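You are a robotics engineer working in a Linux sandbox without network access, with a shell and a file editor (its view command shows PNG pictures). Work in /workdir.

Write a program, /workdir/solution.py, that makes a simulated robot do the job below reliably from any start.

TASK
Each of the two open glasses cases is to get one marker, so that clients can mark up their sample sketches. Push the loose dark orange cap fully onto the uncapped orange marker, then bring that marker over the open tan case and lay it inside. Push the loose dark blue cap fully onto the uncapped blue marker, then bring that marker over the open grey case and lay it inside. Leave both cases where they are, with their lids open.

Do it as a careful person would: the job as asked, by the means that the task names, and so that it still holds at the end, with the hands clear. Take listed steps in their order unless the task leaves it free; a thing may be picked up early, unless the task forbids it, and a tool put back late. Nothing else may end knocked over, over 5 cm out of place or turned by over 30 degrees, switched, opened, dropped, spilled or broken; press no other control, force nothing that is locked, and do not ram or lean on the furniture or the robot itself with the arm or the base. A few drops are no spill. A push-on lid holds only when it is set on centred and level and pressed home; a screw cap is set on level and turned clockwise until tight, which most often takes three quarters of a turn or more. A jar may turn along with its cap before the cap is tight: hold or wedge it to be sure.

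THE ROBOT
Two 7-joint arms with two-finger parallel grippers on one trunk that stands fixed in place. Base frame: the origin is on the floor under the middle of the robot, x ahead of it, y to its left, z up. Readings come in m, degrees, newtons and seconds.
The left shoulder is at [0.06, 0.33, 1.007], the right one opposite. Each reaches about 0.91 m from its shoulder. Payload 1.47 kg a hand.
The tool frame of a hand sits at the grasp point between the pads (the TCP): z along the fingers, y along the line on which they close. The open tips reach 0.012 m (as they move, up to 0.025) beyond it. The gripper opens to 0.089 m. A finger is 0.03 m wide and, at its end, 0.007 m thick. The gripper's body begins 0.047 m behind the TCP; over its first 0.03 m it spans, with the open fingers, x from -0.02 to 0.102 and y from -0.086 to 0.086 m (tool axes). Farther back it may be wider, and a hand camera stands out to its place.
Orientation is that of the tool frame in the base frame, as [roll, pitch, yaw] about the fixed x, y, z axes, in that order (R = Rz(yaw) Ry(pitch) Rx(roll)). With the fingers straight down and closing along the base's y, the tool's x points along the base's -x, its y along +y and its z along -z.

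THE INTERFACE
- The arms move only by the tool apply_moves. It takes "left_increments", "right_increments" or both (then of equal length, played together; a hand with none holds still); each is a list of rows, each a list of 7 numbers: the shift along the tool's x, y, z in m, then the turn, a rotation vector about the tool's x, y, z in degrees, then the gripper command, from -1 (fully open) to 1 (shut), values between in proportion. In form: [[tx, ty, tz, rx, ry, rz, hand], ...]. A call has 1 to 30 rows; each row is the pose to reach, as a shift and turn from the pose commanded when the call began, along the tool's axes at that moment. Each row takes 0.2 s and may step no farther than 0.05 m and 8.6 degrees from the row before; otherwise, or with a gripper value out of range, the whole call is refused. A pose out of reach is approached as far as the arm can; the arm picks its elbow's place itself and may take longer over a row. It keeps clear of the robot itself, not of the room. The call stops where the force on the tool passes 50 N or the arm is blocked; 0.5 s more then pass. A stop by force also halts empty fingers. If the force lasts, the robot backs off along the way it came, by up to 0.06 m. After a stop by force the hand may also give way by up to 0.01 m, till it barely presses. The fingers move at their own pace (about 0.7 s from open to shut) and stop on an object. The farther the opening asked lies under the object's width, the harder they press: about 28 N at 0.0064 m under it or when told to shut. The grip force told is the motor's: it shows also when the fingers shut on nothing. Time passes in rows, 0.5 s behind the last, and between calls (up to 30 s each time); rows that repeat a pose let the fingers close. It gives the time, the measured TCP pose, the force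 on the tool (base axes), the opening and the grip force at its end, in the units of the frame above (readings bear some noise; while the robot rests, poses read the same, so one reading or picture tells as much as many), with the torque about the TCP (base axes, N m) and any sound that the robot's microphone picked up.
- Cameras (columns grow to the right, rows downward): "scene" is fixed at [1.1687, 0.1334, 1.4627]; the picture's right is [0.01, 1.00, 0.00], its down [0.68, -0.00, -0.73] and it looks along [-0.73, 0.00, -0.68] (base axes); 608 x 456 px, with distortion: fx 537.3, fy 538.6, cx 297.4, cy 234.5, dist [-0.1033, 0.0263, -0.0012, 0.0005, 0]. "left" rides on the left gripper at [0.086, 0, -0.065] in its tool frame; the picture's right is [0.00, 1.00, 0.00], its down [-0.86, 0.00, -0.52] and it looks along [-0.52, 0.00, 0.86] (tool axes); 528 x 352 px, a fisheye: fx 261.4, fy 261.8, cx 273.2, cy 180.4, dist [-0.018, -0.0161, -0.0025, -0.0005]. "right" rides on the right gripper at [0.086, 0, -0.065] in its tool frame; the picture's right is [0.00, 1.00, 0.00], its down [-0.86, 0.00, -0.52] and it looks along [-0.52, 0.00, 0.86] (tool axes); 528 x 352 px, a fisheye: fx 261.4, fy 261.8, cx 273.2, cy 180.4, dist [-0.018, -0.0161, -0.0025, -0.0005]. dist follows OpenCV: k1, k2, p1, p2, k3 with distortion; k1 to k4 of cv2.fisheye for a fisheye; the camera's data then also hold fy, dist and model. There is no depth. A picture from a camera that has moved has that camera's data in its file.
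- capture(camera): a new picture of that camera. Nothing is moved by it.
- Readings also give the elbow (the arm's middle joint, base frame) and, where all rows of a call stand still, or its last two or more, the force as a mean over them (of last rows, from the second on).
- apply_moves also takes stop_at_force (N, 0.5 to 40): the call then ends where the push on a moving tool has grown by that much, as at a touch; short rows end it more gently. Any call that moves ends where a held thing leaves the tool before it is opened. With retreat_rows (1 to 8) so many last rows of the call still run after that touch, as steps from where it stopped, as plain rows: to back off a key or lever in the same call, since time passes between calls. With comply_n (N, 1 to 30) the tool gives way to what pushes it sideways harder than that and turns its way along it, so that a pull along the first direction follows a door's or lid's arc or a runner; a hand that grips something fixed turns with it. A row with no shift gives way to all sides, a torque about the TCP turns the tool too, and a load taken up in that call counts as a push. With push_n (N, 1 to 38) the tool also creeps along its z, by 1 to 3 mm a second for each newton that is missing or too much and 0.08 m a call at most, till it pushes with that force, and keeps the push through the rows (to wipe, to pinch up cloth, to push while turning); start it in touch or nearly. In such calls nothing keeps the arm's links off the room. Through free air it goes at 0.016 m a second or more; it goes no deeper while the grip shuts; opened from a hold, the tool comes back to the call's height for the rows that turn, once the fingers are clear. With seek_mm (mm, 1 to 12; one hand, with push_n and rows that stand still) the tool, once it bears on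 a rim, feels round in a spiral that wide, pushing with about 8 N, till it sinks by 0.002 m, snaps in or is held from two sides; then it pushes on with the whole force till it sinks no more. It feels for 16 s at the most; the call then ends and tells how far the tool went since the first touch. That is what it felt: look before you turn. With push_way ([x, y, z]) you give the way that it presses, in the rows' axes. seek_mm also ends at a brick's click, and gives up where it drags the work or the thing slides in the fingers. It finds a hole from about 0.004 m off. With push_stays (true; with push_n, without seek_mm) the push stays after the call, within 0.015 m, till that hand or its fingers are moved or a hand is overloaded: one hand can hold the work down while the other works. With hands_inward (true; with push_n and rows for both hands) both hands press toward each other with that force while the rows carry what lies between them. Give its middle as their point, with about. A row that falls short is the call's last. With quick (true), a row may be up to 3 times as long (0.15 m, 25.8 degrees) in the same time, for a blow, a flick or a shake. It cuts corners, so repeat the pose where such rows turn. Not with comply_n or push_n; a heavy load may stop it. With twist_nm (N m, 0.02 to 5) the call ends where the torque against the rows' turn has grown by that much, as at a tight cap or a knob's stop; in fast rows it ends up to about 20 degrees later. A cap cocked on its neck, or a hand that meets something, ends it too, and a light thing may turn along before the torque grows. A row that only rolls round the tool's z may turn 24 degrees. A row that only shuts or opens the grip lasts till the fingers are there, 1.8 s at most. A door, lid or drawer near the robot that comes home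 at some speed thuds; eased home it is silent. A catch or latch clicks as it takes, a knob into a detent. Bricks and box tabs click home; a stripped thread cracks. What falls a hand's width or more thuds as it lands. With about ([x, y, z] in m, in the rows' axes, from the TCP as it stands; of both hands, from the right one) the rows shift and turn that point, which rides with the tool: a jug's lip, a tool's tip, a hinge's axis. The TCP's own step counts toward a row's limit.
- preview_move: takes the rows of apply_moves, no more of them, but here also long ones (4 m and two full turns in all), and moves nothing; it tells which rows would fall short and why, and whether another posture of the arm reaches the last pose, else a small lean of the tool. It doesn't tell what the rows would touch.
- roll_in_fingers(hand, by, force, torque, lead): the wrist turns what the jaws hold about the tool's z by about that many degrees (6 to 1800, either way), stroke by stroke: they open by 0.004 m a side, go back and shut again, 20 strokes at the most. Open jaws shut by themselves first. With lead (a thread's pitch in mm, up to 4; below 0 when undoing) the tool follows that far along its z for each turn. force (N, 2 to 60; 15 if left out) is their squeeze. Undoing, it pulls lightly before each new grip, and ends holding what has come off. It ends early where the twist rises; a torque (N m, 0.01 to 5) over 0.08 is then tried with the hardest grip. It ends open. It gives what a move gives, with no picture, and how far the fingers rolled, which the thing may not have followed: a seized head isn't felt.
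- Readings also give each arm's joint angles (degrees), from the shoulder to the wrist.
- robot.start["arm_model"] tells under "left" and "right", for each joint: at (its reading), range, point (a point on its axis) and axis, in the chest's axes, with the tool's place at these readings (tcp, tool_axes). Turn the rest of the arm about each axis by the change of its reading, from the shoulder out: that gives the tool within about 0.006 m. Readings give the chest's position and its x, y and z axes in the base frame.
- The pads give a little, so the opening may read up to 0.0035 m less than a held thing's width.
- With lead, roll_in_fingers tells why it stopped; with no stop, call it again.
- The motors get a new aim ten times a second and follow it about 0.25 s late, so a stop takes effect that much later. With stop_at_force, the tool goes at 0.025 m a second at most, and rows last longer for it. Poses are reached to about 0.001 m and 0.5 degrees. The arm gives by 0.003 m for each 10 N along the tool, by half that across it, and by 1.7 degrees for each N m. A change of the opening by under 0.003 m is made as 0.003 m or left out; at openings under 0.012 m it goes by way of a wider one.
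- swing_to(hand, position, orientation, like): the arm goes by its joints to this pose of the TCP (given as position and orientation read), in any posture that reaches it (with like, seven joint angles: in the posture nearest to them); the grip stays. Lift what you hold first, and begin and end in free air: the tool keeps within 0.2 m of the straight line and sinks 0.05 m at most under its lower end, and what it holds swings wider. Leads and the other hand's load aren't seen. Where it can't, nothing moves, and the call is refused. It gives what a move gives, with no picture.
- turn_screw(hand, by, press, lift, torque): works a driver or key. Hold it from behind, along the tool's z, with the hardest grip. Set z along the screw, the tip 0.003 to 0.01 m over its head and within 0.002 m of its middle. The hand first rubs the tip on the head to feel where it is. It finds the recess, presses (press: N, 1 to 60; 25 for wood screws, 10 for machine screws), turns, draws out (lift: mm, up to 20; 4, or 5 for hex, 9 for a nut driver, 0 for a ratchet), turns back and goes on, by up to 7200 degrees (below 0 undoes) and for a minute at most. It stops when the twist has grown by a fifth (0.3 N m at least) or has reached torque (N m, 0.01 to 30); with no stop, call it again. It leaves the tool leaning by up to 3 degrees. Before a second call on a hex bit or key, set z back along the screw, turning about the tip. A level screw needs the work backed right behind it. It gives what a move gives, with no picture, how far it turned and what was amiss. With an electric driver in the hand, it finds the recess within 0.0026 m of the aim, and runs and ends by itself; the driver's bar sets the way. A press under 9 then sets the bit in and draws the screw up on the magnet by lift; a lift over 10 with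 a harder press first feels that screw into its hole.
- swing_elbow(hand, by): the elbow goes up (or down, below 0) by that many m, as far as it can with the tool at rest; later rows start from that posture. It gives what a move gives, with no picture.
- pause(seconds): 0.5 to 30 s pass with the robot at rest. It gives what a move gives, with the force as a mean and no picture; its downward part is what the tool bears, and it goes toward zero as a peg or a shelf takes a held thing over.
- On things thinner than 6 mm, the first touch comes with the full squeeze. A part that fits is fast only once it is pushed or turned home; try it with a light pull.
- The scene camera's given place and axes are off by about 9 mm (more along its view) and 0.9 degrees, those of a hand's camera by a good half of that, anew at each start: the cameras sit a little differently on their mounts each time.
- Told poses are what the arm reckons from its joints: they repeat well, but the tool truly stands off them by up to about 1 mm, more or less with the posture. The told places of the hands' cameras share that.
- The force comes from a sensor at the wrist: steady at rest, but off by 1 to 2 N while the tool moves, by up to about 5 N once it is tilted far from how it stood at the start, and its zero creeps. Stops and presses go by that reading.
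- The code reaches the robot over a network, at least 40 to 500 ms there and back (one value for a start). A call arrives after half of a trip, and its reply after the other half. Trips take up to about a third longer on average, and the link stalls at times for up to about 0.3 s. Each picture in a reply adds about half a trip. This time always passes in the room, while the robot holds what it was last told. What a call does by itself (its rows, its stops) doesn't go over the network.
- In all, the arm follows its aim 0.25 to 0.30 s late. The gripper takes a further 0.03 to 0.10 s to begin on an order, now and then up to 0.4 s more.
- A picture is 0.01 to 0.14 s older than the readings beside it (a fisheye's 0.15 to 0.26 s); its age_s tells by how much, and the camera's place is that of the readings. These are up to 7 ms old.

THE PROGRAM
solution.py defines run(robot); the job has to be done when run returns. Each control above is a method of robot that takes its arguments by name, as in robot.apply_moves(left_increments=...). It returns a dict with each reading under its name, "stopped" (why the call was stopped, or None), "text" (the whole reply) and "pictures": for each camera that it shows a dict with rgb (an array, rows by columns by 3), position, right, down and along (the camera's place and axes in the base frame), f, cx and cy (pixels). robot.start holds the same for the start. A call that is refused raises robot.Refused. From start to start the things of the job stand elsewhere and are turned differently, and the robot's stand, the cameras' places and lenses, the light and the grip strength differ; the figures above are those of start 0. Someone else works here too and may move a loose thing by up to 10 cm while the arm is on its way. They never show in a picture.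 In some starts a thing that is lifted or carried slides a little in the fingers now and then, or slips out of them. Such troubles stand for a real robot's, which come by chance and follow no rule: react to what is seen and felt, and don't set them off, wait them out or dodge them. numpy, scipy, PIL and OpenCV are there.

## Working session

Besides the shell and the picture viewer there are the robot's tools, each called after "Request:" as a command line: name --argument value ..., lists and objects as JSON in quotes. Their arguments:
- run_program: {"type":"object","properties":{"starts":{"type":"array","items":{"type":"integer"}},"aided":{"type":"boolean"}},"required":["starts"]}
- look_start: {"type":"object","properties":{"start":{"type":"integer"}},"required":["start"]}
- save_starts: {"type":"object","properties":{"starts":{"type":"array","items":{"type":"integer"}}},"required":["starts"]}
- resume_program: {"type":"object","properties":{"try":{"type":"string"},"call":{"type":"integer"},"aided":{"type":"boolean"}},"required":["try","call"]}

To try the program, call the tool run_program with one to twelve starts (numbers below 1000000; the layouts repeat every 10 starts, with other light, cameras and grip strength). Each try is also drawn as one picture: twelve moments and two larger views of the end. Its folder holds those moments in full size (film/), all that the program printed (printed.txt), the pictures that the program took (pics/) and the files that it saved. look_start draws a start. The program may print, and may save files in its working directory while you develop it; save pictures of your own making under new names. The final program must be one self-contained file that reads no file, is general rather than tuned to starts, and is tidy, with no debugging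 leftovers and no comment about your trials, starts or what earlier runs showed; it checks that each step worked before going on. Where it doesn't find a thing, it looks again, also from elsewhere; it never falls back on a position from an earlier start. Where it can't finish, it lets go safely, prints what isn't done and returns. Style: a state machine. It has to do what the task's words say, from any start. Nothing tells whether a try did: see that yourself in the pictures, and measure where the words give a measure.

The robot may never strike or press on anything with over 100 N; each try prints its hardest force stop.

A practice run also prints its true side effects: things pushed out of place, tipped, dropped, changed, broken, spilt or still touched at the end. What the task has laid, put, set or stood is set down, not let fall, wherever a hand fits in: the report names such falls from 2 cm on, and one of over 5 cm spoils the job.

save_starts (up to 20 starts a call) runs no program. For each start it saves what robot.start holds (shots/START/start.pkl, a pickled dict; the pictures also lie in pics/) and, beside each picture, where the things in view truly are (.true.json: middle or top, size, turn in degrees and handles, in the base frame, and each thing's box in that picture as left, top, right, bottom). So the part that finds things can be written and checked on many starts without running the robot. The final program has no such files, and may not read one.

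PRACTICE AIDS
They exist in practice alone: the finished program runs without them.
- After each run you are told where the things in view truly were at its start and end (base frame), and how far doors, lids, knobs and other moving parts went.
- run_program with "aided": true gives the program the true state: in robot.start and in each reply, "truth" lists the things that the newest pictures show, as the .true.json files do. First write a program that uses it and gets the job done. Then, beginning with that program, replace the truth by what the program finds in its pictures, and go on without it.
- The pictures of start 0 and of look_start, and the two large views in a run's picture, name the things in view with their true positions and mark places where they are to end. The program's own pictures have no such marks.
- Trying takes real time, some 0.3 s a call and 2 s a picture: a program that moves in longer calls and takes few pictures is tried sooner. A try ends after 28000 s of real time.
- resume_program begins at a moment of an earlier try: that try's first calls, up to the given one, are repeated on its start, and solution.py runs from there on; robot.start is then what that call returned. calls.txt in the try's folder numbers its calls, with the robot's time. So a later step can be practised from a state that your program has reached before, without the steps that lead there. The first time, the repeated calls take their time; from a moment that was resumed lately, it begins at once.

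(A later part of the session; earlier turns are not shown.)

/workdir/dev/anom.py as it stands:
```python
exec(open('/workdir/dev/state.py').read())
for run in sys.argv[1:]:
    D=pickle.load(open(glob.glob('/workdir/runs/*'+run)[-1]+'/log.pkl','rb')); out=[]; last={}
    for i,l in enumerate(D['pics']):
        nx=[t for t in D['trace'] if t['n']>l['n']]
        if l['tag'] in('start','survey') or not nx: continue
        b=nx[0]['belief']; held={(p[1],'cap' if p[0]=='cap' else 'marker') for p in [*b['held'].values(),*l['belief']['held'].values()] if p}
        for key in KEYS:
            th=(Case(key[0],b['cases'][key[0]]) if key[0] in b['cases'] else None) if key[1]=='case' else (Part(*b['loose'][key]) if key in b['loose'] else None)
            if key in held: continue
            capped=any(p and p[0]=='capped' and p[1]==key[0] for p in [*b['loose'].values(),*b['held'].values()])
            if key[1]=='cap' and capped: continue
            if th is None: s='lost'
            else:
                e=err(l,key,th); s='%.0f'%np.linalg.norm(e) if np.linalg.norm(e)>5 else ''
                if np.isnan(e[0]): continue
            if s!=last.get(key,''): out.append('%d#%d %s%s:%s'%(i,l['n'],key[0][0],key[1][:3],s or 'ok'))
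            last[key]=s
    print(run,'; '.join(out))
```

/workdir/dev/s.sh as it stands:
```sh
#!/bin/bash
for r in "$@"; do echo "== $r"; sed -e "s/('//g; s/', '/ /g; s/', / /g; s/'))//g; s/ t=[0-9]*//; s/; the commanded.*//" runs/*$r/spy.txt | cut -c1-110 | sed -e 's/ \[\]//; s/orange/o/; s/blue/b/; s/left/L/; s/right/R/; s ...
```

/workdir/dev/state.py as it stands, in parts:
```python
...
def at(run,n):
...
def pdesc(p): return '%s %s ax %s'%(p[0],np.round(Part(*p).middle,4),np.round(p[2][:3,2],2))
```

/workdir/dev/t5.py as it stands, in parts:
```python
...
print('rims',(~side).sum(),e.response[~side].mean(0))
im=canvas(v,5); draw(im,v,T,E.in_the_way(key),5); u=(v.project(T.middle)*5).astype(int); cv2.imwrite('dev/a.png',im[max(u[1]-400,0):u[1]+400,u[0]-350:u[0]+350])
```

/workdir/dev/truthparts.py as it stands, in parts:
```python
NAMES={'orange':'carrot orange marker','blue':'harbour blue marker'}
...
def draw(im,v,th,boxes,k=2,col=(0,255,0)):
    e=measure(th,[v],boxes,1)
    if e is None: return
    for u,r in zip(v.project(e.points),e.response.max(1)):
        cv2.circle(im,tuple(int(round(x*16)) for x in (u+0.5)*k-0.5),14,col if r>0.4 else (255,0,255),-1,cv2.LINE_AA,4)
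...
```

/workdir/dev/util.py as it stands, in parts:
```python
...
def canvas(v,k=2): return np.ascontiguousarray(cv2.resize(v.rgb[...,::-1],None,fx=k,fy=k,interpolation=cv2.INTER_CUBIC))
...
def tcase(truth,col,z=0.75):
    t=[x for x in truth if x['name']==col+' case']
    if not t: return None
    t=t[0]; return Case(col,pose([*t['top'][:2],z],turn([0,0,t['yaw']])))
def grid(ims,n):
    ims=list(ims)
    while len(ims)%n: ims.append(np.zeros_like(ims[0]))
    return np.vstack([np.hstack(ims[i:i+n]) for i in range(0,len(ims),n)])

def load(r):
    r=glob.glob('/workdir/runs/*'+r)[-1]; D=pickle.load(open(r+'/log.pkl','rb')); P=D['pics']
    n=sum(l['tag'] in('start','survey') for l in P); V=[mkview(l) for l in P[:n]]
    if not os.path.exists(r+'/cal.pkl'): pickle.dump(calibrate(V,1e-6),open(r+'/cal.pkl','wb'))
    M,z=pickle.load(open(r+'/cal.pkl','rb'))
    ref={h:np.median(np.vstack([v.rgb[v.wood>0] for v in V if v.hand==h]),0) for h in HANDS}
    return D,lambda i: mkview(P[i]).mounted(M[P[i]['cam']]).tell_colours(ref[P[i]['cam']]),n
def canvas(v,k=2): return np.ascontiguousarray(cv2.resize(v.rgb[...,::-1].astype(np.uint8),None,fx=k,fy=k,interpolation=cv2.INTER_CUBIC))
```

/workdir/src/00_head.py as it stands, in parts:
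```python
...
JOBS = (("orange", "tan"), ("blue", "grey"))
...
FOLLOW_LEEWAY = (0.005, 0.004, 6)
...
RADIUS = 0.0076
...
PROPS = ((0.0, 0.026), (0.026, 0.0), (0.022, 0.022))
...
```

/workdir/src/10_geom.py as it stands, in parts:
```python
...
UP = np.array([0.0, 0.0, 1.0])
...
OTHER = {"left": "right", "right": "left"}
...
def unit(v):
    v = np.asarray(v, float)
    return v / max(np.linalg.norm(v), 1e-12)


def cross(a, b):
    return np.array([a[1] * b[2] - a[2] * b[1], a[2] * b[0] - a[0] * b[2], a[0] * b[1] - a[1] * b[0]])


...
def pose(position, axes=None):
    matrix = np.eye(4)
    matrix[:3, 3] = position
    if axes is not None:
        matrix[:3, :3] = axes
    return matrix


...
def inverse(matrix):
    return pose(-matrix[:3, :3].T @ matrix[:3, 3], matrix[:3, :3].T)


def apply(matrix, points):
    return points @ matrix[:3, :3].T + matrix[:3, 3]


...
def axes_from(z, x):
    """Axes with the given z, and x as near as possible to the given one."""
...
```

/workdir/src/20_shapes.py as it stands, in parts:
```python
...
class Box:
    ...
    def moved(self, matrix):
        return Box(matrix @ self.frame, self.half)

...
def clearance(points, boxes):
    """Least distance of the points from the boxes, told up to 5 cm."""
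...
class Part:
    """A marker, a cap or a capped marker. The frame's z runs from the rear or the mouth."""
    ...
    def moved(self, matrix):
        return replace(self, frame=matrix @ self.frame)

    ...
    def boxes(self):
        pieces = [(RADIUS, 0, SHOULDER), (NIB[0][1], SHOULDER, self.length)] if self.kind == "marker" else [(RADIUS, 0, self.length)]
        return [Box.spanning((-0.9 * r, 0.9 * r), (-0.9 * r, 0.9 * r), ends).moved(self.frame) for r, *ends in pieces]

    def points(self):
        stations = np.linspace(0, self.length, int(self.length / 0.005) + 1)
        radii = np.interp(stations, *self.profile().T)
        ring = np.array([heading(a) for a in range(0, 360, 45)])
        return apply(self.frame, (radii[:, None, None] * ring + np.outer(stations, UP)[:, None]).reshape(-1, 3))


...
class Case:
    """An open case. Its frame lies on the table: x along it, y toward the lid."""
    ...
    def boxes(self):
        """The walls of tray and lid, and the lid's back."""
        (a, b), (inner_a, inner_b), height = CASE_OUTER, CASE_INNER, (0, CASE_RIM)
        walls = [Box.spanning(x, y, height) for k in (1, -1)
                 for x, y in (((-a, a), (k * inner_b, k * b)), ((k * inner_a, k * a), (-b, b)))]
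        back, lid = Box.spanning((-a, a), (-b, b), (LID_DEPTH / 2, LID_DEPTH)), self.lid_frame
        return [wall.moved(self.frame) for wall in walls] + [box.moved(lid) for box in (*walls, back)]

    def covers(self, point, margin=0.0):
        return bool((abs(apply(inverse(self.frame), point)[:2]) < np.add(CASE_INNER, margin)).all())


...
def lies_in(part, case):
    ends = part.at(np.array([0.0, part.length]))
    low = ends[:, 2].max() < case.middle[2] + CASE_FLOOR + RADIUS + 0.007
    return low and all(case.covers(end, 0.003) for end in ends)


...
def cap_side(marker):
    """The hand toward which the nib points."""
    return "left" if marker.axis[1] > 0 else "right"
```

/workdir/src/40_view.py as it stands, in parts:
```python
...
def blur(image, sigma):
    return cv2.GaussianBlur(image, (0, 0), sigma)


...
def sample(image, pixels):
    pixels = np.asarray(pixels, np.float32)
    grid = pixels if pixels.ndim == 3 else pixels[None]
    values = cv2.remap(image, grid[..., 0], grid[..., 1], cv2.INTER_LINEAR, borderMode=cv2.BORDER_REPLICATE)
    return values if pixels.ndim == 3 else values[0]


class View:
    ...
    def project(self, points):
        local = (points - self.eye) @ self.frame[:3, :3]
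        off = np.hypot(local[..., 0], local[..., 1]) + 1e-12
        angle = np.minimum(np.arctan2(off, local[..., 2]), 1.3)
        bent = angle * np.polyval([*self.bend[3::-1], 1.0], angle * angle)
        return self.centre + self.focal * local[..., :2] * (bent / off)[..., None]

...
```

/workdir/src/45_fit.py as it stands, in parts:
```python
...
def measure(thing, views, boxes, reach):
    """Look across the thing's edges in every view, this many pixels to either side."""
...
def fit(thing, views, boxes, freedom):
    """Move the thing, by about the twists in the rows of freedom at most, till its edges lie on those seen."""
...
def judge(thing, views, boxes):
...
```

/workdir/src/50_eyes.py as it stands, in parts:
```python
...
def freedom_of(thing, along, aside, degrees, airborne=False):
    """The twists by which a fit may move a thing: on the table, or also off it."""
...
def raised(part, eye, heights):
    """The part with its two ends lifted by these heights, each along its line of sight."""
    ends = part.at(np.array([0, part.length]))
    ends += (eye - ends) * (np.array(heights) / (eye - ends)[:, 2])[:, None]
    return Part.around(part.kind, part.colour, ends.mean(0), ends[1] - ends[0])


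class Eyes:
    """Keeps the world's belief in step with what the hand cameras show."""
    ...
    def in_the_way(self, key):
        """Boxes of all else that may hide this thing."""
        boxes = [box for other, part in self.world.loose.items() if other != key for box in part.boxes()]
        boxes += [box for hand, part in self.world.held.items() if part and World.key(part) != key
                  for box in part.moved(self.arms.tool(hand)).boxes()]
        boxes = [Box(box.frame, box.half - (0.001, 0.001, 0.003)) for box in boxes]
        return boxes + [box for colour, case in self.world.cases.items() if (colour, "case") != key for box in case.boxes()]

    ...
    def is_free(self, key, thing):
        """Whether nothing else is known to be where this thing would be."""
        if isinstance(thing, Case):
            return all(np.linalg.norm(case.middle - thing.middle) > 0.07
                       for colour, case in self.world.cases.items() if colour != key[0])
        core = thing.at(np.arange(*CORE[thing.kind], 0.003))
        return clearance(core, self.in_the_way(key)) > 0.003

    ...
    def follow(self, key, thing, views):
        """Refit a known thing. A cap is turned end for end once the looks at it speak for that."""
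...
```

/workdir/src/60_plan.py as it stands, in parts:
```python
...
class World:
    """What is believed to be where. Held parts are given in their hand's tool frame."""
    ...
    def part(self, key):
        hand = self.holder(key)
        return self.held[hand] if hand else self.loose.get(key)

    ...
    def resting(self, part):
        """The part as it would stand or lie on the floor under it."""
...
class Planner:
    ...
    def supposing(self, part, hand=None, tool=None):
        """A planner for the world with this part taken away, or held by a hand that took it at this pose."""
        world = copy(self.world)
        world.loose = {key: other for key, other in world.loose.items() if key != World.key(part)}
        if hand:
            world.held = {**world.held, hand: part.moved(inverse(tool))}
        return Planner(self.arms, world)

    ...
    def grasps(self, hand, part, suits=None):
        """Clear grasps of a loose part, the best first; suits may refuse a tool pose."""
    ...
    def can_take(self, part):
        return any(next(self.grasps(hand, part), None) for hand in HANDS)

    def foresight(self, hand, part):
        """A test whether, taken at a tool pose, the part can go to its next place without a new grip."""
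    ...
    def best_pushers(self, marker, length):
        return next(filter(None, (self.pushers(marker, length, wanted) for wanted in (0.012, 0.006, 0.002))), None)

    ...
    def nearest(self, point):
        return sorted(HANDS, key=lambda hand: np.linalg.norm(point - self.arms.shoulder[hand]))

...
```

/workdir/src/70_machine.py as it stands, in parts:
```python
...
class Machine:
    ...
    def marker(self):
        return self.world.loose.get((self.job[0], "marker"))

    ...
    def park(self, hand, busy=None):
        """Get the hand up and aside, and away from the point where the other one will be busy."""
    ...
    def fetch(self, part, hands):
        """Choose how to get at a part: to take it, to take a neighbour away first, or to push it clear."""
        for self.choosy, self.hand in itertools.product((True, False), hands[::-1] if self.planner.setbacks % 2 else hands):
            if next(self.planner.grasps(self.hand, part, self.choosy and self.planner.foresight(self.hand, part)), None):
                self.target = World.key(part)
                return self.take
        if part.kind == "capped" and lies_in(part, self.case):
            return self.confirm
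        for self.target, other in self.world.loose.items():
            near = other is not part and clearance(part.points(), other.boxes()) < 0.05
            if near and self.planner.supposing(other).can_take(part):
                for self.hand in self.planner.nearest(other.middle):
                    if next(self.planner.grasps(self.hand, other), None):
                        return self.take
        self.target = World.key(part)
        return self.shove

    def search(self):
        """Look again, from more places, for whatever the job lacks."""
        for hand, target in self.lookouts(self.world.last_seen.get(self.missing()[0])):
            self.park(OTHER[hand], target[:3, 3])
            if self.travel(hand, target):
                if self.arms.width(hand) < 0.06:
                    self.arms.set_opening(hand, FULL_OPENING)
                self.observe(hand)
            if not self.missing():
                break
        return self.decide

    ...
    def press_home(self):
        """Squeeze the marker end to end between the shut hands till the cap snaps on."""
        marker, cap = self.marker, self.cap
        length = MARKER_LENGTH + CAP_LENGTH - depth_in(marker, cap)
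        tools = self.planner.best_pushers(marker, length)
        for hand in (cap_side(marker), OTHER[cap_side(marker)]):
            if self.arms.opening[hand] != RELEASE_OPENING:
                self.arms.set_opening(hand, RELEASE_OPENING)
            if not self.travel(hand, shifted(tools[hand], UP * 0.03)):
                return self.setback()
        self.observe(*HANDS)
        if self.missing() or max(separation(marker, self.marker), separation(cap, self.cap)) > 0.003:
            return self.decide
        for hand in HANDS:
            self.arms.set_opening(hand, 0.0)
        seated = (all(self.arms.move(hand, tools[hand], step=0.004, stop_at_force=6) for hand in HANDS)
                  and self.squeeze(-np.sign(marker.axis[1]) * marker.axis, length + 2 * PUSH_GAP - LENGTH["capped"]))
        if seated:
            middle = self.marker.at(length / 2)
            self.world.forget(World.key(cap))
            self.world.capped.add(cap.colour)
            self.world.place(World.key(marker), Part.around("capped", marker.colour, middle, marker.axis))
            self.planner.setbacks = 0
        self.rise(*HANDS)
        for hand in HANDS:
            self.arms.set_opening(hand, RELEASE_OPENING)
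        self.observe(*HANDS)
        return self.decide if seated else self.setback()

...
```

```bash
cd /workdir && export OMP_NUM_THREADS=1 OPENBLAS_NUM_THREADS=1 && dev/s.sh 017_start46 017_start52 017_start53; python3 - <<'E'
p='src/70_machine.py'; s=open(p).read()
old=s[s.index("        for self.choosy, self.hand in"):s.index("    def search(self)")]
new='''        for choosy, hand in itertools.product((True, False), hands[::-1] if self.planner.setbacks % 2 else hands):
            if next(self.planner.grasps(hand, part, choosy and self.planner.foresight(hand, part)), None):
                self.hand, self.target, self.choosy = hand, World.key(part), choosy
                return self.take
        if part.kind == "capped" and lies_in(part, self.case):
            return self.confirm
        for key, other in self.world.loose.items():
            near = other is not part and clearance(part.points(), other.boxes()) < 0.05
            if near and self.planner.supposing(other).can_take(part):
                for hand in self.planner.nearest(other.middle):
                    if next(self.planner.grasps(hand, other), None):
                        self.hand, self.target, self.choosy = hand, key, False
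                        return self.take
        self.target = World.key(part)
        return self.shove

'''
s=s.replace(old,new)
s=s.replace('''        tools = self.planner.best_pushers(marker, length)
        for hand in (cap_side''','''        tools = self.planner.best_pushers(marker, length)
        self.park(OTHER[cap_side(marker)], marker.middle)
        for hand in (cap_side''')
open(p,'w').write(s)
E
python3 dev/anom.py 017_start44 017_start45 017_start46 017_start52 017_start53 | cut -c1-900; python3 - <<'E'
exec(open('/workdir/dev/state.py').read())
D=pickle.load(open('runs/017_start44/log.pkl','rb'))
for l in D['pics']:
    if 360<l['n']<402:
        tr={t['name']:t for t in l['truth']}; print(l['n'],l['tag'],l['cam'],[tr.get(NAMES['blue']+k,{}).get('centre') for k in('',' cap')],{k[1]:pdesc(p) for k,p in l['belief']['loose'].items() if k[0]=='blue'})
E
```

```text
== 017_start46
9 take L o m;23 sd;33 take L o cap;44 sd;54 take L o cap;66 sd;75 slip_on;96 press;136 take L o m;150 lay; INJECT capped [0.526 0.24 0.818];The o m slipped out of the L hand.;154 search;158 take R b m;169 sd; INJECT m [ 0.624 -0.014 0.798];The b m slipped out of the R hand.;173 search;177 take R b m;188 sd;197 take L b cap;209 sd; #215 the force on the tool change;218 take L b cap;228 sd;238 slip_on;262 press;294 take R b m;305 lay; INJECT capped [ 0.605 -0.201 0.818];The b m slipped out of the R hand.;310 search;
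== 017_start52
9 take L o m;23 sd; INJECT m [ 0.672 -0.025 0.822];The o m slipped out of the L hand.;27 search;32 take L o m;45 sd;55 take L o cap;66 sd; INJECT cap [0.683 0.046 0.806];The o cap slipped out of the L hand.;70 search;74 take L o cap;83 sd;93 slip_on;118 press;126 press;159 take L o m;172 lay;183 take R b m;197 sd; INJECT m [ 0.545 -0.12 0.914];The b m slipped out of the R hand.;202 search;206 take R b cap;217 sd;227 take R b cap;239 sd;250 slip_on;278 press;308 take R b m;320 lay; INJECT capped [ 0.598 -0.124 0.875];The b m slipped out of the R hand.;324 search;328 take R b m;337 lay;
== 017_start53
9 take L o m;23 sd; INJECT m [ 0.609 -0.014 0.822];The o m slipped out of the L hand.;27 search;32 take L o m;45 sd;54 take L o cap;65 sd;74 take L o cap;86 sd;95 slip_on; cpu 11.1 slip_on;118 press;148 take L o m;161 lay; INJECT capped [0.656 0.12 0.9 ];The o m slipped out of the L hand.;166 search;170 take L o m;182 lay; INJECT capped [0.665 0.027 0.9 ];The o m slipped out of the L hand.;186 search;190 take L o m;194 take L o m;204 lay;214 take R b m;228 sd; INJECT m [ 0.625 -0.076 0.797];The b m slipped out of the R hand.;232 search;236 take R b m;245 sd;254 take R b cap;266 sd; #273 the force on the tool change;276 take R b cap;286 sd; INJECT cap [ 0.589 -0.088 0.8 ];The b cap slipped out of the R hand.;290 search;295 take R b m any;305 sd;314 take R b cap;326 sd;335 slip_on;362 press;392 take R b m;406 lay;
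017_start44 36#135 omar:11; 37#138 omar:ok; 54#232 omar:13; 55#235 omar:14; 56#240 omar:16; 60#255 omar:11; 61#259 omar:10; 62#264 omar:11; 85#364 bmar:11; 87#373 bmar:ok; 92#391 bcap:42; 93#396 bcap:95; 94#401 bcap:ok; 123#546 bmar:lost; 123#546 bcap:lost; 188#798 omar:10; 198#834 omar:11; 200#844 omar:10; 210#880 omar:11; 212#890 omar:10; 222#926 omar:11; 224#936 omar:10; 246#1018 omar:11; 248#1028 omar:10; 258#1064 omar:11; 260#1074 omar:10
017_start45 20#70 ocap:25; 22#78 ocap:ok; 86#402 bmar:lost; 86#402 bcap:lost; 91#417 bmar:ok
017_start46 28#93 omar:6; 29#96 omar:ok; 62#259 bmar:7; 63#262 bmar:ok
017_start52 31#115 omar:10; 33#125 omar:ok
017_start53 
362 slip_on left [[0.639, -0.062, 0.758], [0.64, 0.018, 0.758]] {'marker': 'marker [ 0.6404 -0.0586  0.7576] ax [0.01 1.   0.  ]'}
364 slip_on left [[0.639, -0.072, 0.758], [0.64, 0.003, 0.758]] {'marker': 'marker [ 0.641  -0.0611  0.7576] ax [-0.01  1.    0.  ]'}
367 slip_on left [[0.639, -0.072, 0.758], [0.64, 0.002, 0.757]] {'marker': 'marker [ 0.6401 -0.0608  0.7576] ax [-0.01  1.    0.  ]', 'cap': 'cap [0.6407 0.0041 0.7569] ax [-0.    1.   -0.04]'}
373 press_home left [[0.639, -0.072, 0.758], [0.64, 0.002, 0.757]] {'marker': 'marker [ 0.6406 -0.0611  0.7576] ax [-0.  1.  0.]', 'cap': 'cap [0.6408 0.0032 0.7569] ax [ 0.01  1.   -0.04]'}
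374 press_home right [[0.639, -0.072, 0.758], [0.64, 0.002, 0.757]] {'marker': 'marker [ 0.6406 -0.0611  0.7576] ax [-0.  1.  0.]', 'cap': 'cap [0.6408 0.0032 0.7569] ax [ 0.01  1.   -0.04]'}
380 take right [[0.639, -0.072, 0.758], [0.64, 0.002, 0.757]] {'marker': 'marker [ 0.6407 -0.0716  0.7603] ax [0.03 1.   0.06]', 'cap': 'cap [0.6405 0.0024 0.7569] ax [ 0.02  1.   -0.04]'}
383 take right [[0.639, -0.072, 0.758], [0.64, 0.002, 0.757]] {'marker': 'marker [ 0.6391 -0.0726  0.7576] ax [-0.  1.  0.]', 'cap': 'cap [0.6393 0.0023 0.7569] ax [-0.    1.   -0.04]'}
388 take right [[0.639, -0.072, 0.758], [0.64, 0.002, 0.757]] {'marker': 'marker [ 0.639  -0.0723  0.7576] ax [0. 1. 0.]', 'cap': 'cap [0.6394 0.0025 0.7569] ax [-0.    1.   -0.04]'}
391 set_down right [[0.639, -0.072, 0.803], [0.638, 0.002, 0.799]] {'cap': 'cap [0.6393 0.0028 0.7569] ax [-0.    1.   -0.04]'}
396 set_down right [[0.68, 0.0, 0.778], [0.681, -0.082, 0.767]] {'cap': 'cap [0.6393 0.0028 0.7569] ax [-0.    1.   -0.04]'}
401 set_down right [[0.682, 0.0, 0.758], [0.682, -0.086, 0.757]] {'cap': 'cap [0.6393 0.0028 0.7569] ax [-0.    1.   -0.04]', 'marker': 'marker [ 0.6804 -0.0001  0.7576] ax [-0. -1.  0.]'}
```

```bash
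cd /workdir && export OMP_NUM_THREADS=1 OPENBLAS_NUM_THREADS=1 && cat > dev/t7.py <<'E'
exec(open('/workdir/dev/state.py').read())
# belief before each picture against truth, in the case's frame
run,col=sys.argv[1:3]; D,get,n=load(run); ims=[]
for i in map(int,sys.argv[3:]):
    l=D['pics'][i]; b=[t for t in D['trace'] if t['n']>l['n']][0]['belief']; v=get(i)
    tr={t['name']:t for t in l['truth']}; C=tcase(l['truth'],dict(JOBS)[col]) or Case('x',b['cases'][dict(JOBS)[col]])
    p=b['loose'].get((col,'marker')); p=p and Part(*p)
    for h,q in b['held'].items():
        if q and l['belief']['held'][h]: p=Part(*q).moved(l['T'][h])
    e=lambda p: np.round(1000*apply(inverse(C.frame),p.at(np.array([0,p.length])))).astype(int).tolist()
    T=None
    if NAMES[col] in tr and NAMES[col]+' cap' in tr:
        m,c=np.array(tr[NAMES[col]]['centre']),np.array(tr[NAMES[col]+' cap']['centre']); T=Part('capped',col,pose(m-unit(c-m)*.075,axes_from(c-m,UP)))
    print(i,l['n'],l['tag'],'belief',p and e(p),'true',T and e(T), 'held' if any(l['belief']['held'].values()) else '')
    im=canvas(v,1)
    if p: draw(im,v,p,[],1)
    cv2.putText(im,str(i),(5,15),0,0.5,(0,255,0)); ims.append(im)
cv2.imwrite('dev/a.png',grid(ims,3))
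E
python3 dev/t7.py 017_start44 orange 52 53 54 55 56 57 58 59 60 61 62 63
```

```text
52 221 lay belief [[-72, -69, 53], [-187, 39, 53]] true [[-73, -69, 53], [-187, 41, 53]] held
53 228 search belief [[57, -14, 18], [-100, 7, 26]] true [[56, -12, 9], [-99, 8, 32]] 
54 232 take belief [[64, -15, 10], [-92, 8, 10]] true [[56, -12, 9], [-99, 8, 32]] 
55 235 take belief [[65, -15, 10], [-91, 8, 10]] true [[56, -12, 9], [-99, 8, 32]] 
56 240 take belief [[69, -16, 10], [-88, 8, 10]] true [[56, -12, 9], [-99, 8, 32]] 
57 243 lay belief [[63, -15, 57], [-93, 7, 63]] true [[55, -13, 55], [-100, 6, 78]] held
58 246 lay belief [[73, -4, 70], [-85, -7, 82]] true [[72, -4, 70], [-86, -6, 85]] held
59 249 lay belief [[77, -5, 80], [-81, -9, 80]] true [[76, -4, 80], [-82, -9, 82]] held
60 255 lay belief [[84, 2, 10], [-74, -1, 10]] true [[77, 1, 9], [-80, -1, 28]] 
61 259 take belief [[83, 0, 10], [-75, 0, 10]] true [[77, 1, 9], [-80, -1, 28]] 
62 264 take belief [[85, 1, 10], [-73, 0, 10]] true [[77, 1, 9], [-80, -1, 28]] 
63 267 lay belief [[85, 0, 55], [-73, -1, 55]] true [[77, 2, 55], [-80, -3, 74]] held
```

View /workdir/dev/a.png

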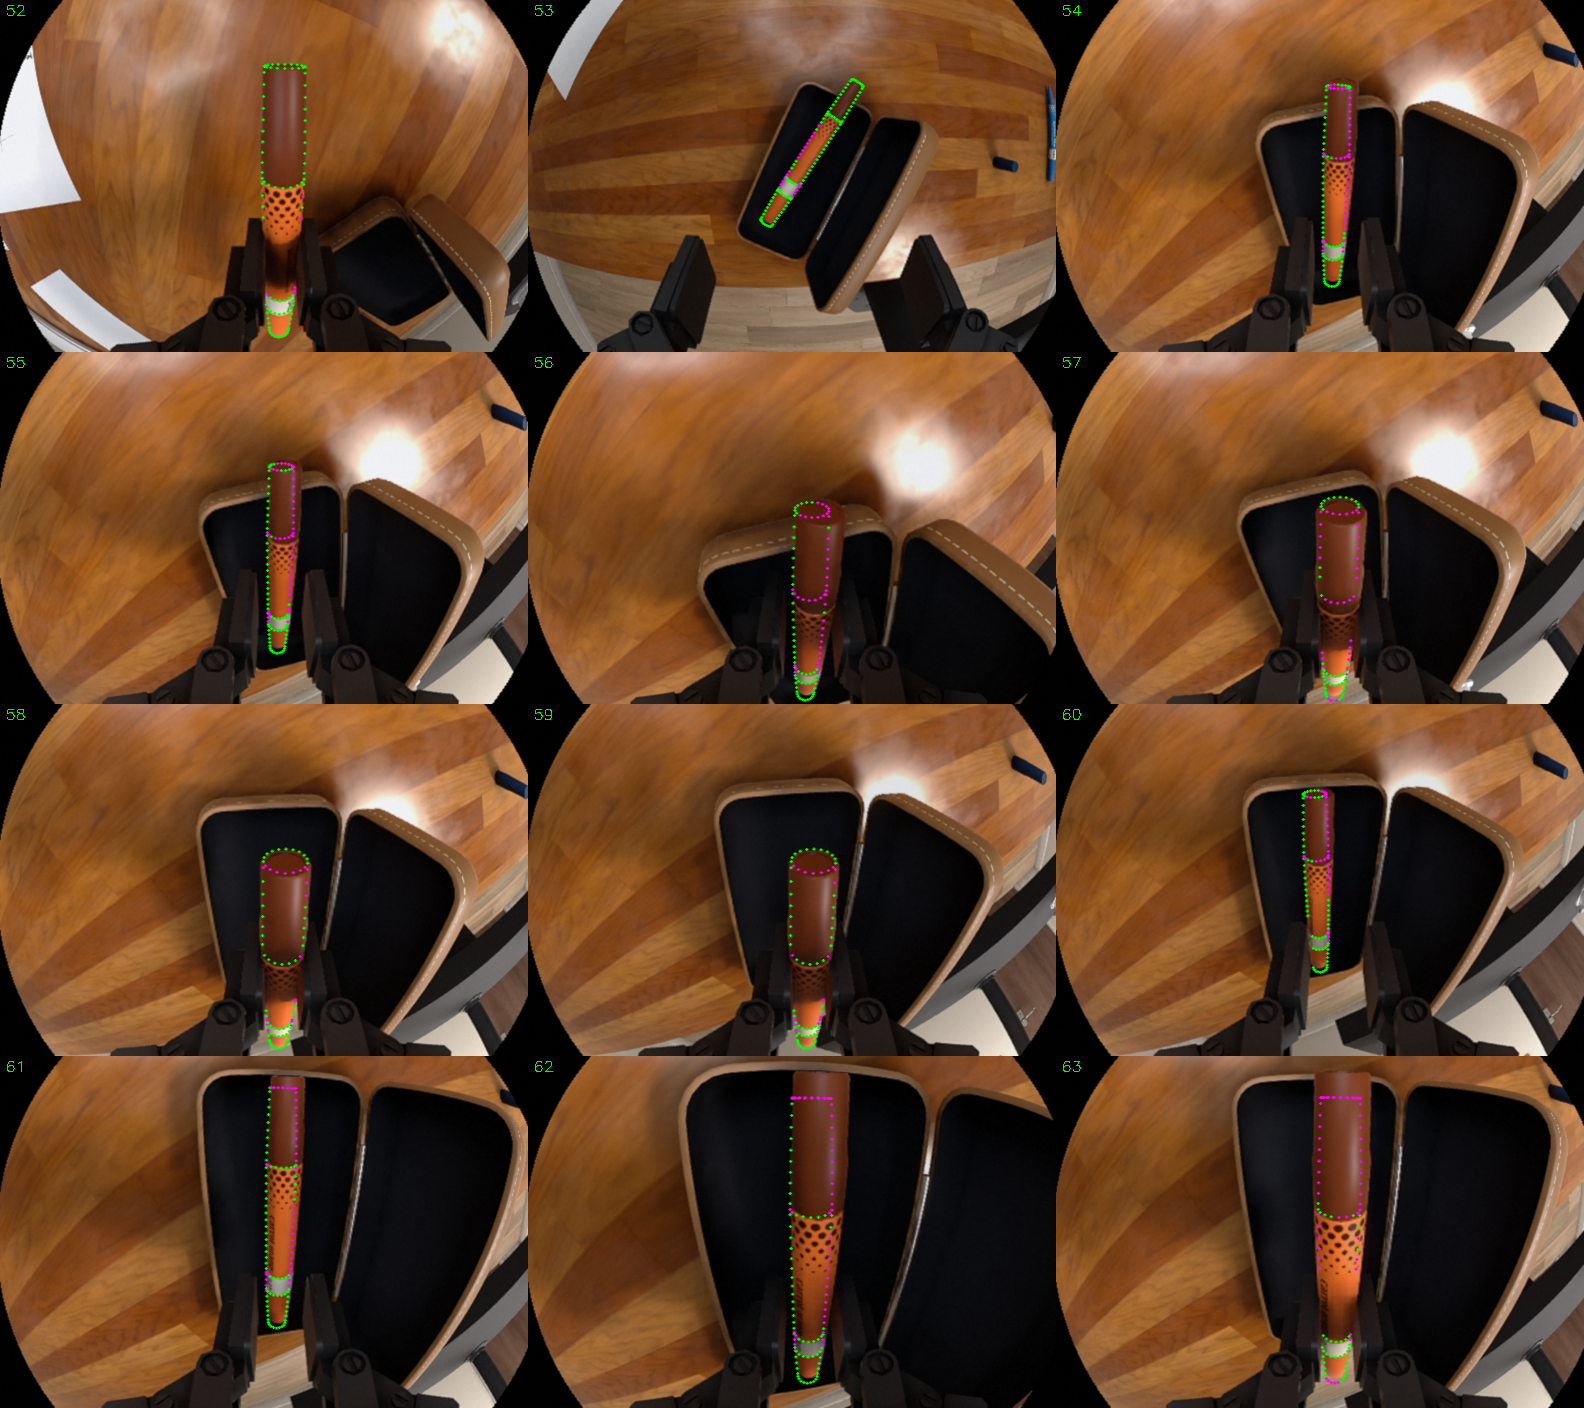

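```bash
cd /workdir && export OMP_NUM_THREADS=1 OPENBLAS_NUM_THREADS=1 && cat > dev/t8.py <<'E'
exec(open('/workdir/dev/state.py').read())
run,col=sys.argv[1:3]; D,get,n=load(run); key=(col,'marker')
for i in map(int,sys.argv[3:]):
    l=D['pics'][i]; v=get(i); _,A,W,P=at(run,l['n']-1); b=l['belief']; W.loose={k:Part(*p) for k,p in b['loose'].items()}; E=Eyes(A,W); C=W.cases[dict(JOBS)[col]]
    e=lambda p: np.round(1000*apply(inverse(C.frame),p.at(np.array([0,p.length])))).astype(int).tolist()
    md=lambda m: m and '%s sh %.2f e %.2f p %.2f'%(e(m.thing),m.shown,m.edges,m.paint)
    tr={t['name']:t for t in l['truth']}; m,c=np.array(tr[NAMES[col]]['centre']),np.array(tr[NAMES[col]+' cap']['centre']); T=Part('capped',col,pose(m-unit(c-m)*.075,axes_from(c-m,UP)))
    bx=E.in_the_way(key); TC=tcase(l['truth'],C.colour); print(i,'true',md(judge(T,[v],bx)),'case err',np.round(1000*apply(inverse(C.frame),TC.middle),1))
    th=W.loose[key]; r=W.resting(th); f=judge(fit(r,[v],bx,freedom_of(r,*FOLLOW_LEEWAY)),[v],bx); print('   flat',md(f),E.is_free(key,f.thing))
    for s in [th]+[raised(f.thing,v.eye,h) for h in PROPS]:
        print('   prop',e(s),md(judge(fit(s,[v],bx,freedom_of(s,0.012,0.008,6,True)),[v],bx)))
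    print('   follow',md(E.follow(key,th,[v])))
E
python3 dev/t8.py 017_start44 orange 54 55 56 60 61 62; python3 - <<'E'
exec(open('/workdir/dev/state.py').read())
D=pickle.load(open('runs/017_start44/log.pkl','rb'))
for t in D['trace']:
    if 248<t['n']<256 or 268<t['n']<277:
        C=Case('x',t['belief']['cases']['tan']); p=t['belief']['held']['left']; tr={x['name']:x for x in t['truth']}
        e=lambda p: np.round(1000*apply(inverse(C.frame),p.at(np.array([0,p.length]))),1).tolist()
        print(t['n'],t['name'],p and e(Part(*p).moved(t['T']['left'])),np.round(t['F']['left'],1),t['stopped'],t['w']['left'],tr.get('tan case',{}).get('top'))
E
```

```text
54 true [[56, -14, 9], [-99, 7, 32]] sh 1.00 e 0.56 p 0.76 case err [ 0.6 -1.6 -0. ]
   flat [[60, -17, 10], [-96, 9, 10]] sh 0.93 e 0.46 p 0.63 False
   prop [[57, -16, 18], [-99, 6, 26]] [[56, -19, 23], [-99, 4, 38]] sh 1.00 e 0.54 p 0.70
   prop [[57, -16, 10], [-98, 3, 35]] [[54, -16, 16], [-101, 3, 43]] sh 1.00 e 0.60 p 0.81
   prop [[40, -21, 39], [-111, 12, 6]] [[37, -19, 36], [-117, 11, 21]] sh 1.00 e 0.44 p 0.50
   prop [[43, -20, 32], [-112, 6, 32]] [[42, -18, 28], [-114, 7, 36]] sh 1.00 e 0.49 p 0.59
   follow [[65, -17, 10], [-92, 7, 10]] sh 0.93 e 0.51 p 0.70
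55 true [[56, -14, 9], [-99, 7, 32]] sh 1.00 e 0.52 p 0.68 case err [ 0.6 -1.6 -0. ]
   flat [[66, -17, 10], [-90, 7, 10]] sh 0.93 e 0.52 p 0.56 False
   prop [[65, -17, 10], [-92, 7, 10]] [[63, -17, 9], [-93, 6, 18]] sh 1.00 e 0.56 p 0.58
   prop [[61, -17, 10], [-94, 2, 35]] [[54, -18, 21], [-101, 4, 40]] sh 1.00 e 0.55 p 0.67
   prop [[43, -21, 40], [-108, 11, 6]] [[43, -20, 37], [-109, 11, 9]] sh 0.95 e 0.44 p 0.44
   prop [[45, -19, 32], [-111, 5, 32]] [[45, -20, 35], [-110, 7, 34]] sh 1.00 e 0.43 p 0.52
   follow [[66, -17, 10], [-90, 7, 10]] sh 0.93 e 0.52 p 0.56
56 true [[56, -14, 9], [-99, 7, 32]] sh 1.00 e 0.55 p 0.35 case err [ 0.6 -1.6 -0. ]
   flat [[69, -18, 10], [-87, 7, 10]] sh 0.93 e 0.48 p 0.29 False
   prop [[66, -17, 10], [-90, 7, 10]] [[64, -17, 10], [-92, 6, 20]] sh 1.00 e 0.52 p 0.33
   prop [[61, -17, 11], [-94, 2, 34]] [[45, -15, 16], [-110, 7, 35]] sh 1.00 e 0.58 p 0.31
   prop [[33, -21, 43], [-115, 14, 2]] [[32, -18, 44], [-115, 14, -3]] sh 0.79 e 0.41 p 0.14
   prop [[36, -18, 32], [-120, 7, 32]] [[47, -15, 15], [-108, 6, 37]] sh 1.00 e 0.58 p 0.33
   follow [[69, -18, 10], [-87, 7, 10]] sh 0.93 e 0.48 p 0.29
60 true [[78, 0, 9], [-79, -2, 28]] sh 1.00 e 0.55 p 0.56 case err [ 0.9 -1.3 -0. ]
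   flat [[85, 1, 10], [-73, -2, 10]] sh 1.00 e 0.52 p 0.55 True
   prop [[79, -2, 10], [-79, -6, 10]] [[82, 1, 9], [-76, 0, 19]] sh 1.00 e 0.56 p 0.57
   prop [[80, 1, 10], [-76, -8, 35]] [[73, -3, 21], [-84, -7, 41]] sh 1.00 e 0.65 p 0.55
   prop [[64, -6, 39], [-91, -2, 6]] [[53, -9, 44], [-103, -2, 20]] sh 1.00 e 0.45 p 0.31
   prop [[65, -4, 32], [-93, -7, 32]] [[67, -6, 30], [-90, -7, 41]] sh 1.00 e 0.53 p 0.48
   follow [[85, 1, 10], [-73, -2, 10]] sh 1.00 e 0.52 p 0.55
61 true [[77, -1, 9], [-80, -2, 28]] sh 1.00 e 0.55 p 0.71 case err [ 0.4 -1.8 -0. ]
   flat [[83, -2, 10], [-75, -2, 10]] sh 1.00 e 0.55 p 0.62 True
   prop [[84, 0, 10], [-74, -2, 10]] [[82, -2, 9], [-76, -2, 13]] sh 1.00 e 0.54 p 0.62
   prop [[82, -2, 10], [-74, -8, 35]] [[77, -4, 18], [-79, -8, 43]] sh 1.00 e 0.60 p 0.67
   prop [[65, -9, 39], [-89, -1, 7]] [[58, -8, 37], [-100, -3, 25]] sh 0.95 e 0.54 p 0.48
   prop [[70, -7, 32], [-88, -7, 32]] [[79, -6, 35], [-79, -8, 41]] sh 1.00 e 0.56 p 0.54
   follow [[83, -2, 10], [-75, -2, 10]] sh 1.00 e 0.55 p 0.62
62 true [[78, 3, 9], [-79, 0, 28]] sh 1.00 e 0.56 p 0.38 case err [ 0.9  1.5 -0. ]
   flat [[86, 2, 10], [-72, 1, 10]] sh 1.00 e 0.47 p 0.37 True
   prop [[84, 2, 10], [-74, 1, 10]] [[86, 3, 9], [-72, 0, 13]] sh 1.00 e 0.48 p 0.37
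   prop [[85, 2, 10], [-71, -6, 35]] [[69, 1, 15], [-88, -3, 34]] sh 0.99 e 0.70 p 0.35
   prop [[59, -6, 41], [-94, 2, 4]] [[52, -4, 47], [-101, 2, 7]] sh 0.87 e 0.51 p 0.24
   prop [[65, -3, 32], [-93, -5, 32]] [[74, -1, 28], [-83, -3, 33]] sh 1.00 e 0.55 p 0.33
   follow [[86, 2, 10], [-72, 1, 10]] sh 1.00 e 0.47 p 0.37
251 apply_moves [[74.7, -2.7, 55.1], [-81.3, -3.1, 80.2]] [ 0.1 -0.1 -0.3] None 0.0156 [0.577, 0.305, 0.752]
252 apply_moves [[78.9, -2.7, 24.9], [-79.1, -2.8, 25.5]] [ 0.4 -0.4  0.7] None 0.0156 [0.577, 0.305, 0.752]
253 apply_moves [[79.0, -2.3, 25.5], [-79.0, -2.3, 25.0]] [ 0.4 -0.4  0.2] None 0.026 [0.577, 0.305, 0.752]
254 apply_moves None [ 0.3 -0.1  0.2] None 0.026 [0.577, 0.305, 0.752]
269 apply_moves [[78.8, -7.3, 64.4], [-79.2, -7.0, 64.8]] [ 0.4  0.2 -0.3] None 0.0156 [0.577, 0.305, 0.752]
272 apply_moves [[74.0, -2.7, 41.1], [-82.2, -3.5, 65.2]] [0.8 0.4 0.1] None 0.0156 [0.577, 0.305, 0.752]
273 apply_moves [[79.8, -3.5, 10.1], [-78.2, -3.2, 10.2]] [ 0.6 -0.1  0.6] None 0.0156 [0.577, 0.305, 0.752]
274 apply_moves [[79.3, -2.5, 9.8], [-78.7, -2.3, 9.9]] [ 0.4  0.  -0.1] None 0.026 [0.577, 0.305, 0.752]
275 apply_moves None [0.4 0.1 0.1] None 0.026 [0.575, 0.302, 0.752]
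```

```bash
cd /workdir && export OMP_NUM_THREADS=1 OPENBLAS_NUM_THREADS=1 && cat > dev/t9.py <<'E'
exec(open('/workdir/dev/state.py').read())
# outward bias (px) of the side edges of markers flat in a case, for sqrt and linear tone
for run in sys.argv[1:]:
    D,get,n=load(run); out=[]
    for i,l in enumerate(D['pics']):
        if l['tag']!='lay' or any(l['belief']['held'].values()): continue
        tr={t['name']:t for t in l['truth']}; v=get(i)
        for col in('orange','blue'):
            if NAMES[col] not in tr or NAMES[col]+' cap' not in tr: continue
            m,c=np.array(tr[NAMES[col]]['centre']),np.array(tr[NAMES[col]+' cap']['centre'])
            if np.linalg.norm(m-v.eye)>0.22 or abs(np.linalg.norm(m-c)-0.0637)>0.001: continue
            T=Part('capped',col,pose(m-unit(c-m)*.075,axes_from(c-m,UP))); T=fit(T,[v],[],freedom_of(T,*FOLLOW_LEEWAY))
            e=measure(T,[v],[],3); L=apply(inverse(T.frame),e.points); side=abs(e.across@T.axis)<0.3; sg=e.across@cross(UP,T.axis)>0
            off=np.arange(-4,4.01,0.25); px=v.project(e.points[:,None]+e.across[:,None]*(e.pixel[:,None]*off)[...,None]); r=[]
            for img in(v.tone[...,0],blur(v.rgb,0.6).mean(-1)):
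                g=-np.gradient(sample(img,px),axis=1)
                for lo,hi in((0,.035),(.05,.1),(.122,.16)):
                    r.append(np.mean([off[blur(g[side&(sg==s)&(L[:,2]>lo)&(L[:,2]<hi)].mean(0)[None],2)[0].argmax()] for s in(0,1)]))
            out.append('%s %s w%.0f'%(col[0],np.round(r,1),2*RADIUS/e.pixel.mean()))
    print(run,*out)
E
python3 dev/t9.py 013_start27 013_start28 014_start34 014_start36 014_start37 014_start38 014_start39 014_start40 014_start41 014_start42 014_start43 2>&1 | grep -v Warn
```

```text
  r.append(np.mean([off[blur(g[side&(sg==s)&(L[:,2]>lo)&(L[:,2]<hi)].mean(0)[None],2)[0].argmax()] for s in(0,1)]))
  ret = um.true_divide(
013_start27 o [0.8 0.5 1.4 0.5 0.2 1.2] w22 b [1.  0.9 1.4 0.8 0.6 1.1] w24
013_start28 o [1.1 0.8 1.2 0.8 0.4 1. ] w22 b [1.4 1.1 1.2 0.9 0.8 1. ] w22
014_start34 o [1.  0.9 1.2 0.6 0.6 1.1] w23 b [2.1 1.5 1.8 1.4 1.1 1.6] w23
014_start36 o [1.5 1.  1.1 0.9 0.6 0.9] w24 b [1.  1.  1.2 0.8 0.8 1.1] w24
014_start37 o [0.9 0.8 1.1 0.6 0.5 1.1] w24 b [1.4 1.1 1.5 0.9 0.6 1.2] w24
014_start38 o [1.4 1.  1.5 0.9 0.9 1.2] w24 b [-1.9  0.9  1.4 -2.1  0.5  1.4] w22
014_start39 o [1.6 1.4 1.9 1.  0.9 1.6] w24 b [1.6 1.  1.5 1.  0.5 1.2] w23
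014_start40 o [1.  0.9 1.5 0.8 0.6 1.2] w24 b [1.2 0.9 1.4 0.9 0.6 1.1] w22
014_start41 o [1.4 1.1 1.4 0.9 0.6 1.1] w22 b [1.1 1.  1.8 0.9 0.9 1.5] w23
014_start42 o [1.2 1.  1.5 0.8 0.6 1.2] w24 b [1.4 1.1 1.9 0.9 0.9 1.5] w23
014_start43 o [1.2 1.2 1.5 0.8 0.9 1.2] w23 b [1.1 0.6 1.4 0.8 0.1 1.4] w24
```

```bash
cd /workdir && export OMP_NUM_THREADS=1 OPENBLAS_NUM_THREADS=1 && cat > dev/t10.py <<'E'
exec(open('/workdir/dev/state.py').read())
# outward bias (mm and px) of side edges of capped markers on the wood, by station
R={}
for run in sys.argv[1:]:
    D,get,n=load(run)
    for i,l in enumerate(D['pics']):
        if l['tag']!='take' or any(l['belief']['held'].values()): continue
        for (col,k),p in l['belief']['loose'].items():
            T=Part(*p)
            if T.kind!='capped': continue
            v=get(i); d=np.linalg.norm(T.middle-v.eye)
            if d>0.2 or any(Case('x',f).covers(T.middle) for f in l['belief']['cases'].values()): continue
            T=fit(T,[v],[],freedom_of(T,*FOLLOW_LEEWAY)); e=measure(T,[v],[],5); L=apply(inverse(T.frame),e.points); side=abs(e.across@T.axis)<0.3; sg=e.across@cross(UP,T.axis)>0
            for lo in np.arange(0,.158,.0099):
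                ks=[side&(sg==s)&(L[:,2]>lo)&(L[:,2]<lo+.0099) for s in(0,1)]
                if all(k.any() for k in ks):
                    o=[(lambda w: w@np.arange(-5,6)/w.sum())(e.response[k].mean(0)**4+1e-9) for k in ks]
                    R.setdefault((col,d<0.135,round(lo*1000)),[]).append((np.mean(o),np.mean(o)*1000*e.pixel[ks[0]].mean()))
for col in('orange','blue'):
    for near in(True,False):
        print(col,'near' if near else 'far',' '.join('%d:%.1fpx/%.2f'%(k[2],*np.median(R[k],0)) for k in sorted(R) if k[:2]==(col,near)))
E
python3 dev/t10.py 013_start27 013_start28 014_start34 014_start36 014_start37 014_start38 014_start39 014_start40 014_start41 014_start42 014_start43 2>&1 | grep -v Warn
```

```text
orange near 0:1.1px/0.70 10:1.1px/0.69 20:1.3px/0.75 30:0.9px/0.53 40:1.2px/0.65 50:0.9px/0.47 59:0.5px/0.25 69:1.2px/0.54 79:1.3px/0.53 89:1.5px/0.59 99:1.1px/0.46 109:1.0px/0.34 119:1.1px/0.42 129:2.1px/0.71 139:1.3px/0.42 149:1.5px/0.52
orange far 0:1.1px/0.80 10:1.1px/0.83 20:1.2px/0.85 30:0.9px/0.58 40:1.3px/0.87 50:1.1px/0.70 59:1.0px/0.65 69:1.1px/0.63 79:0.9px/0.50 89:0.7px/0.38 99:0.6px/0.32 109:0.8px/0.40 119:0.9px/0.48 129:1.4px/0.74 139:0.9px/0.47 149:1.0px/0.51
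blue near 0:0.7px/0.52 10:0.6px/0.41 20:1.2px/0.76 30:1.0px/0.58 40:0.2px/0.12 50:0.3px/0.13 59:0.4px/0.17 69:0.9px/0.40 79:1.0px/0.41 89:1.2px/0.44 99:0.9px/0.33 109:1.1px/0.42 119:0.7px/0.25 129:1.4px/0.50 139:0.9px/0.30 149:0.8px/0.28
blue far 0:0.4px/0.33 10:0.5px/0.35 20:0.8px/0.58 30:1.0px/0.67 40:0.8px/0.51 50:0.5px/0.31 59:0.5px/0.31 69:0.5px/0.27 79:0.6px/0.36 89:0.5px/0.29 99:1.0px/0.54 109:1.0px/0.55 119:0.3px/0.15 129:0.7px/0.39 139:0.4px/0.24 149:0.3px/0.16
```

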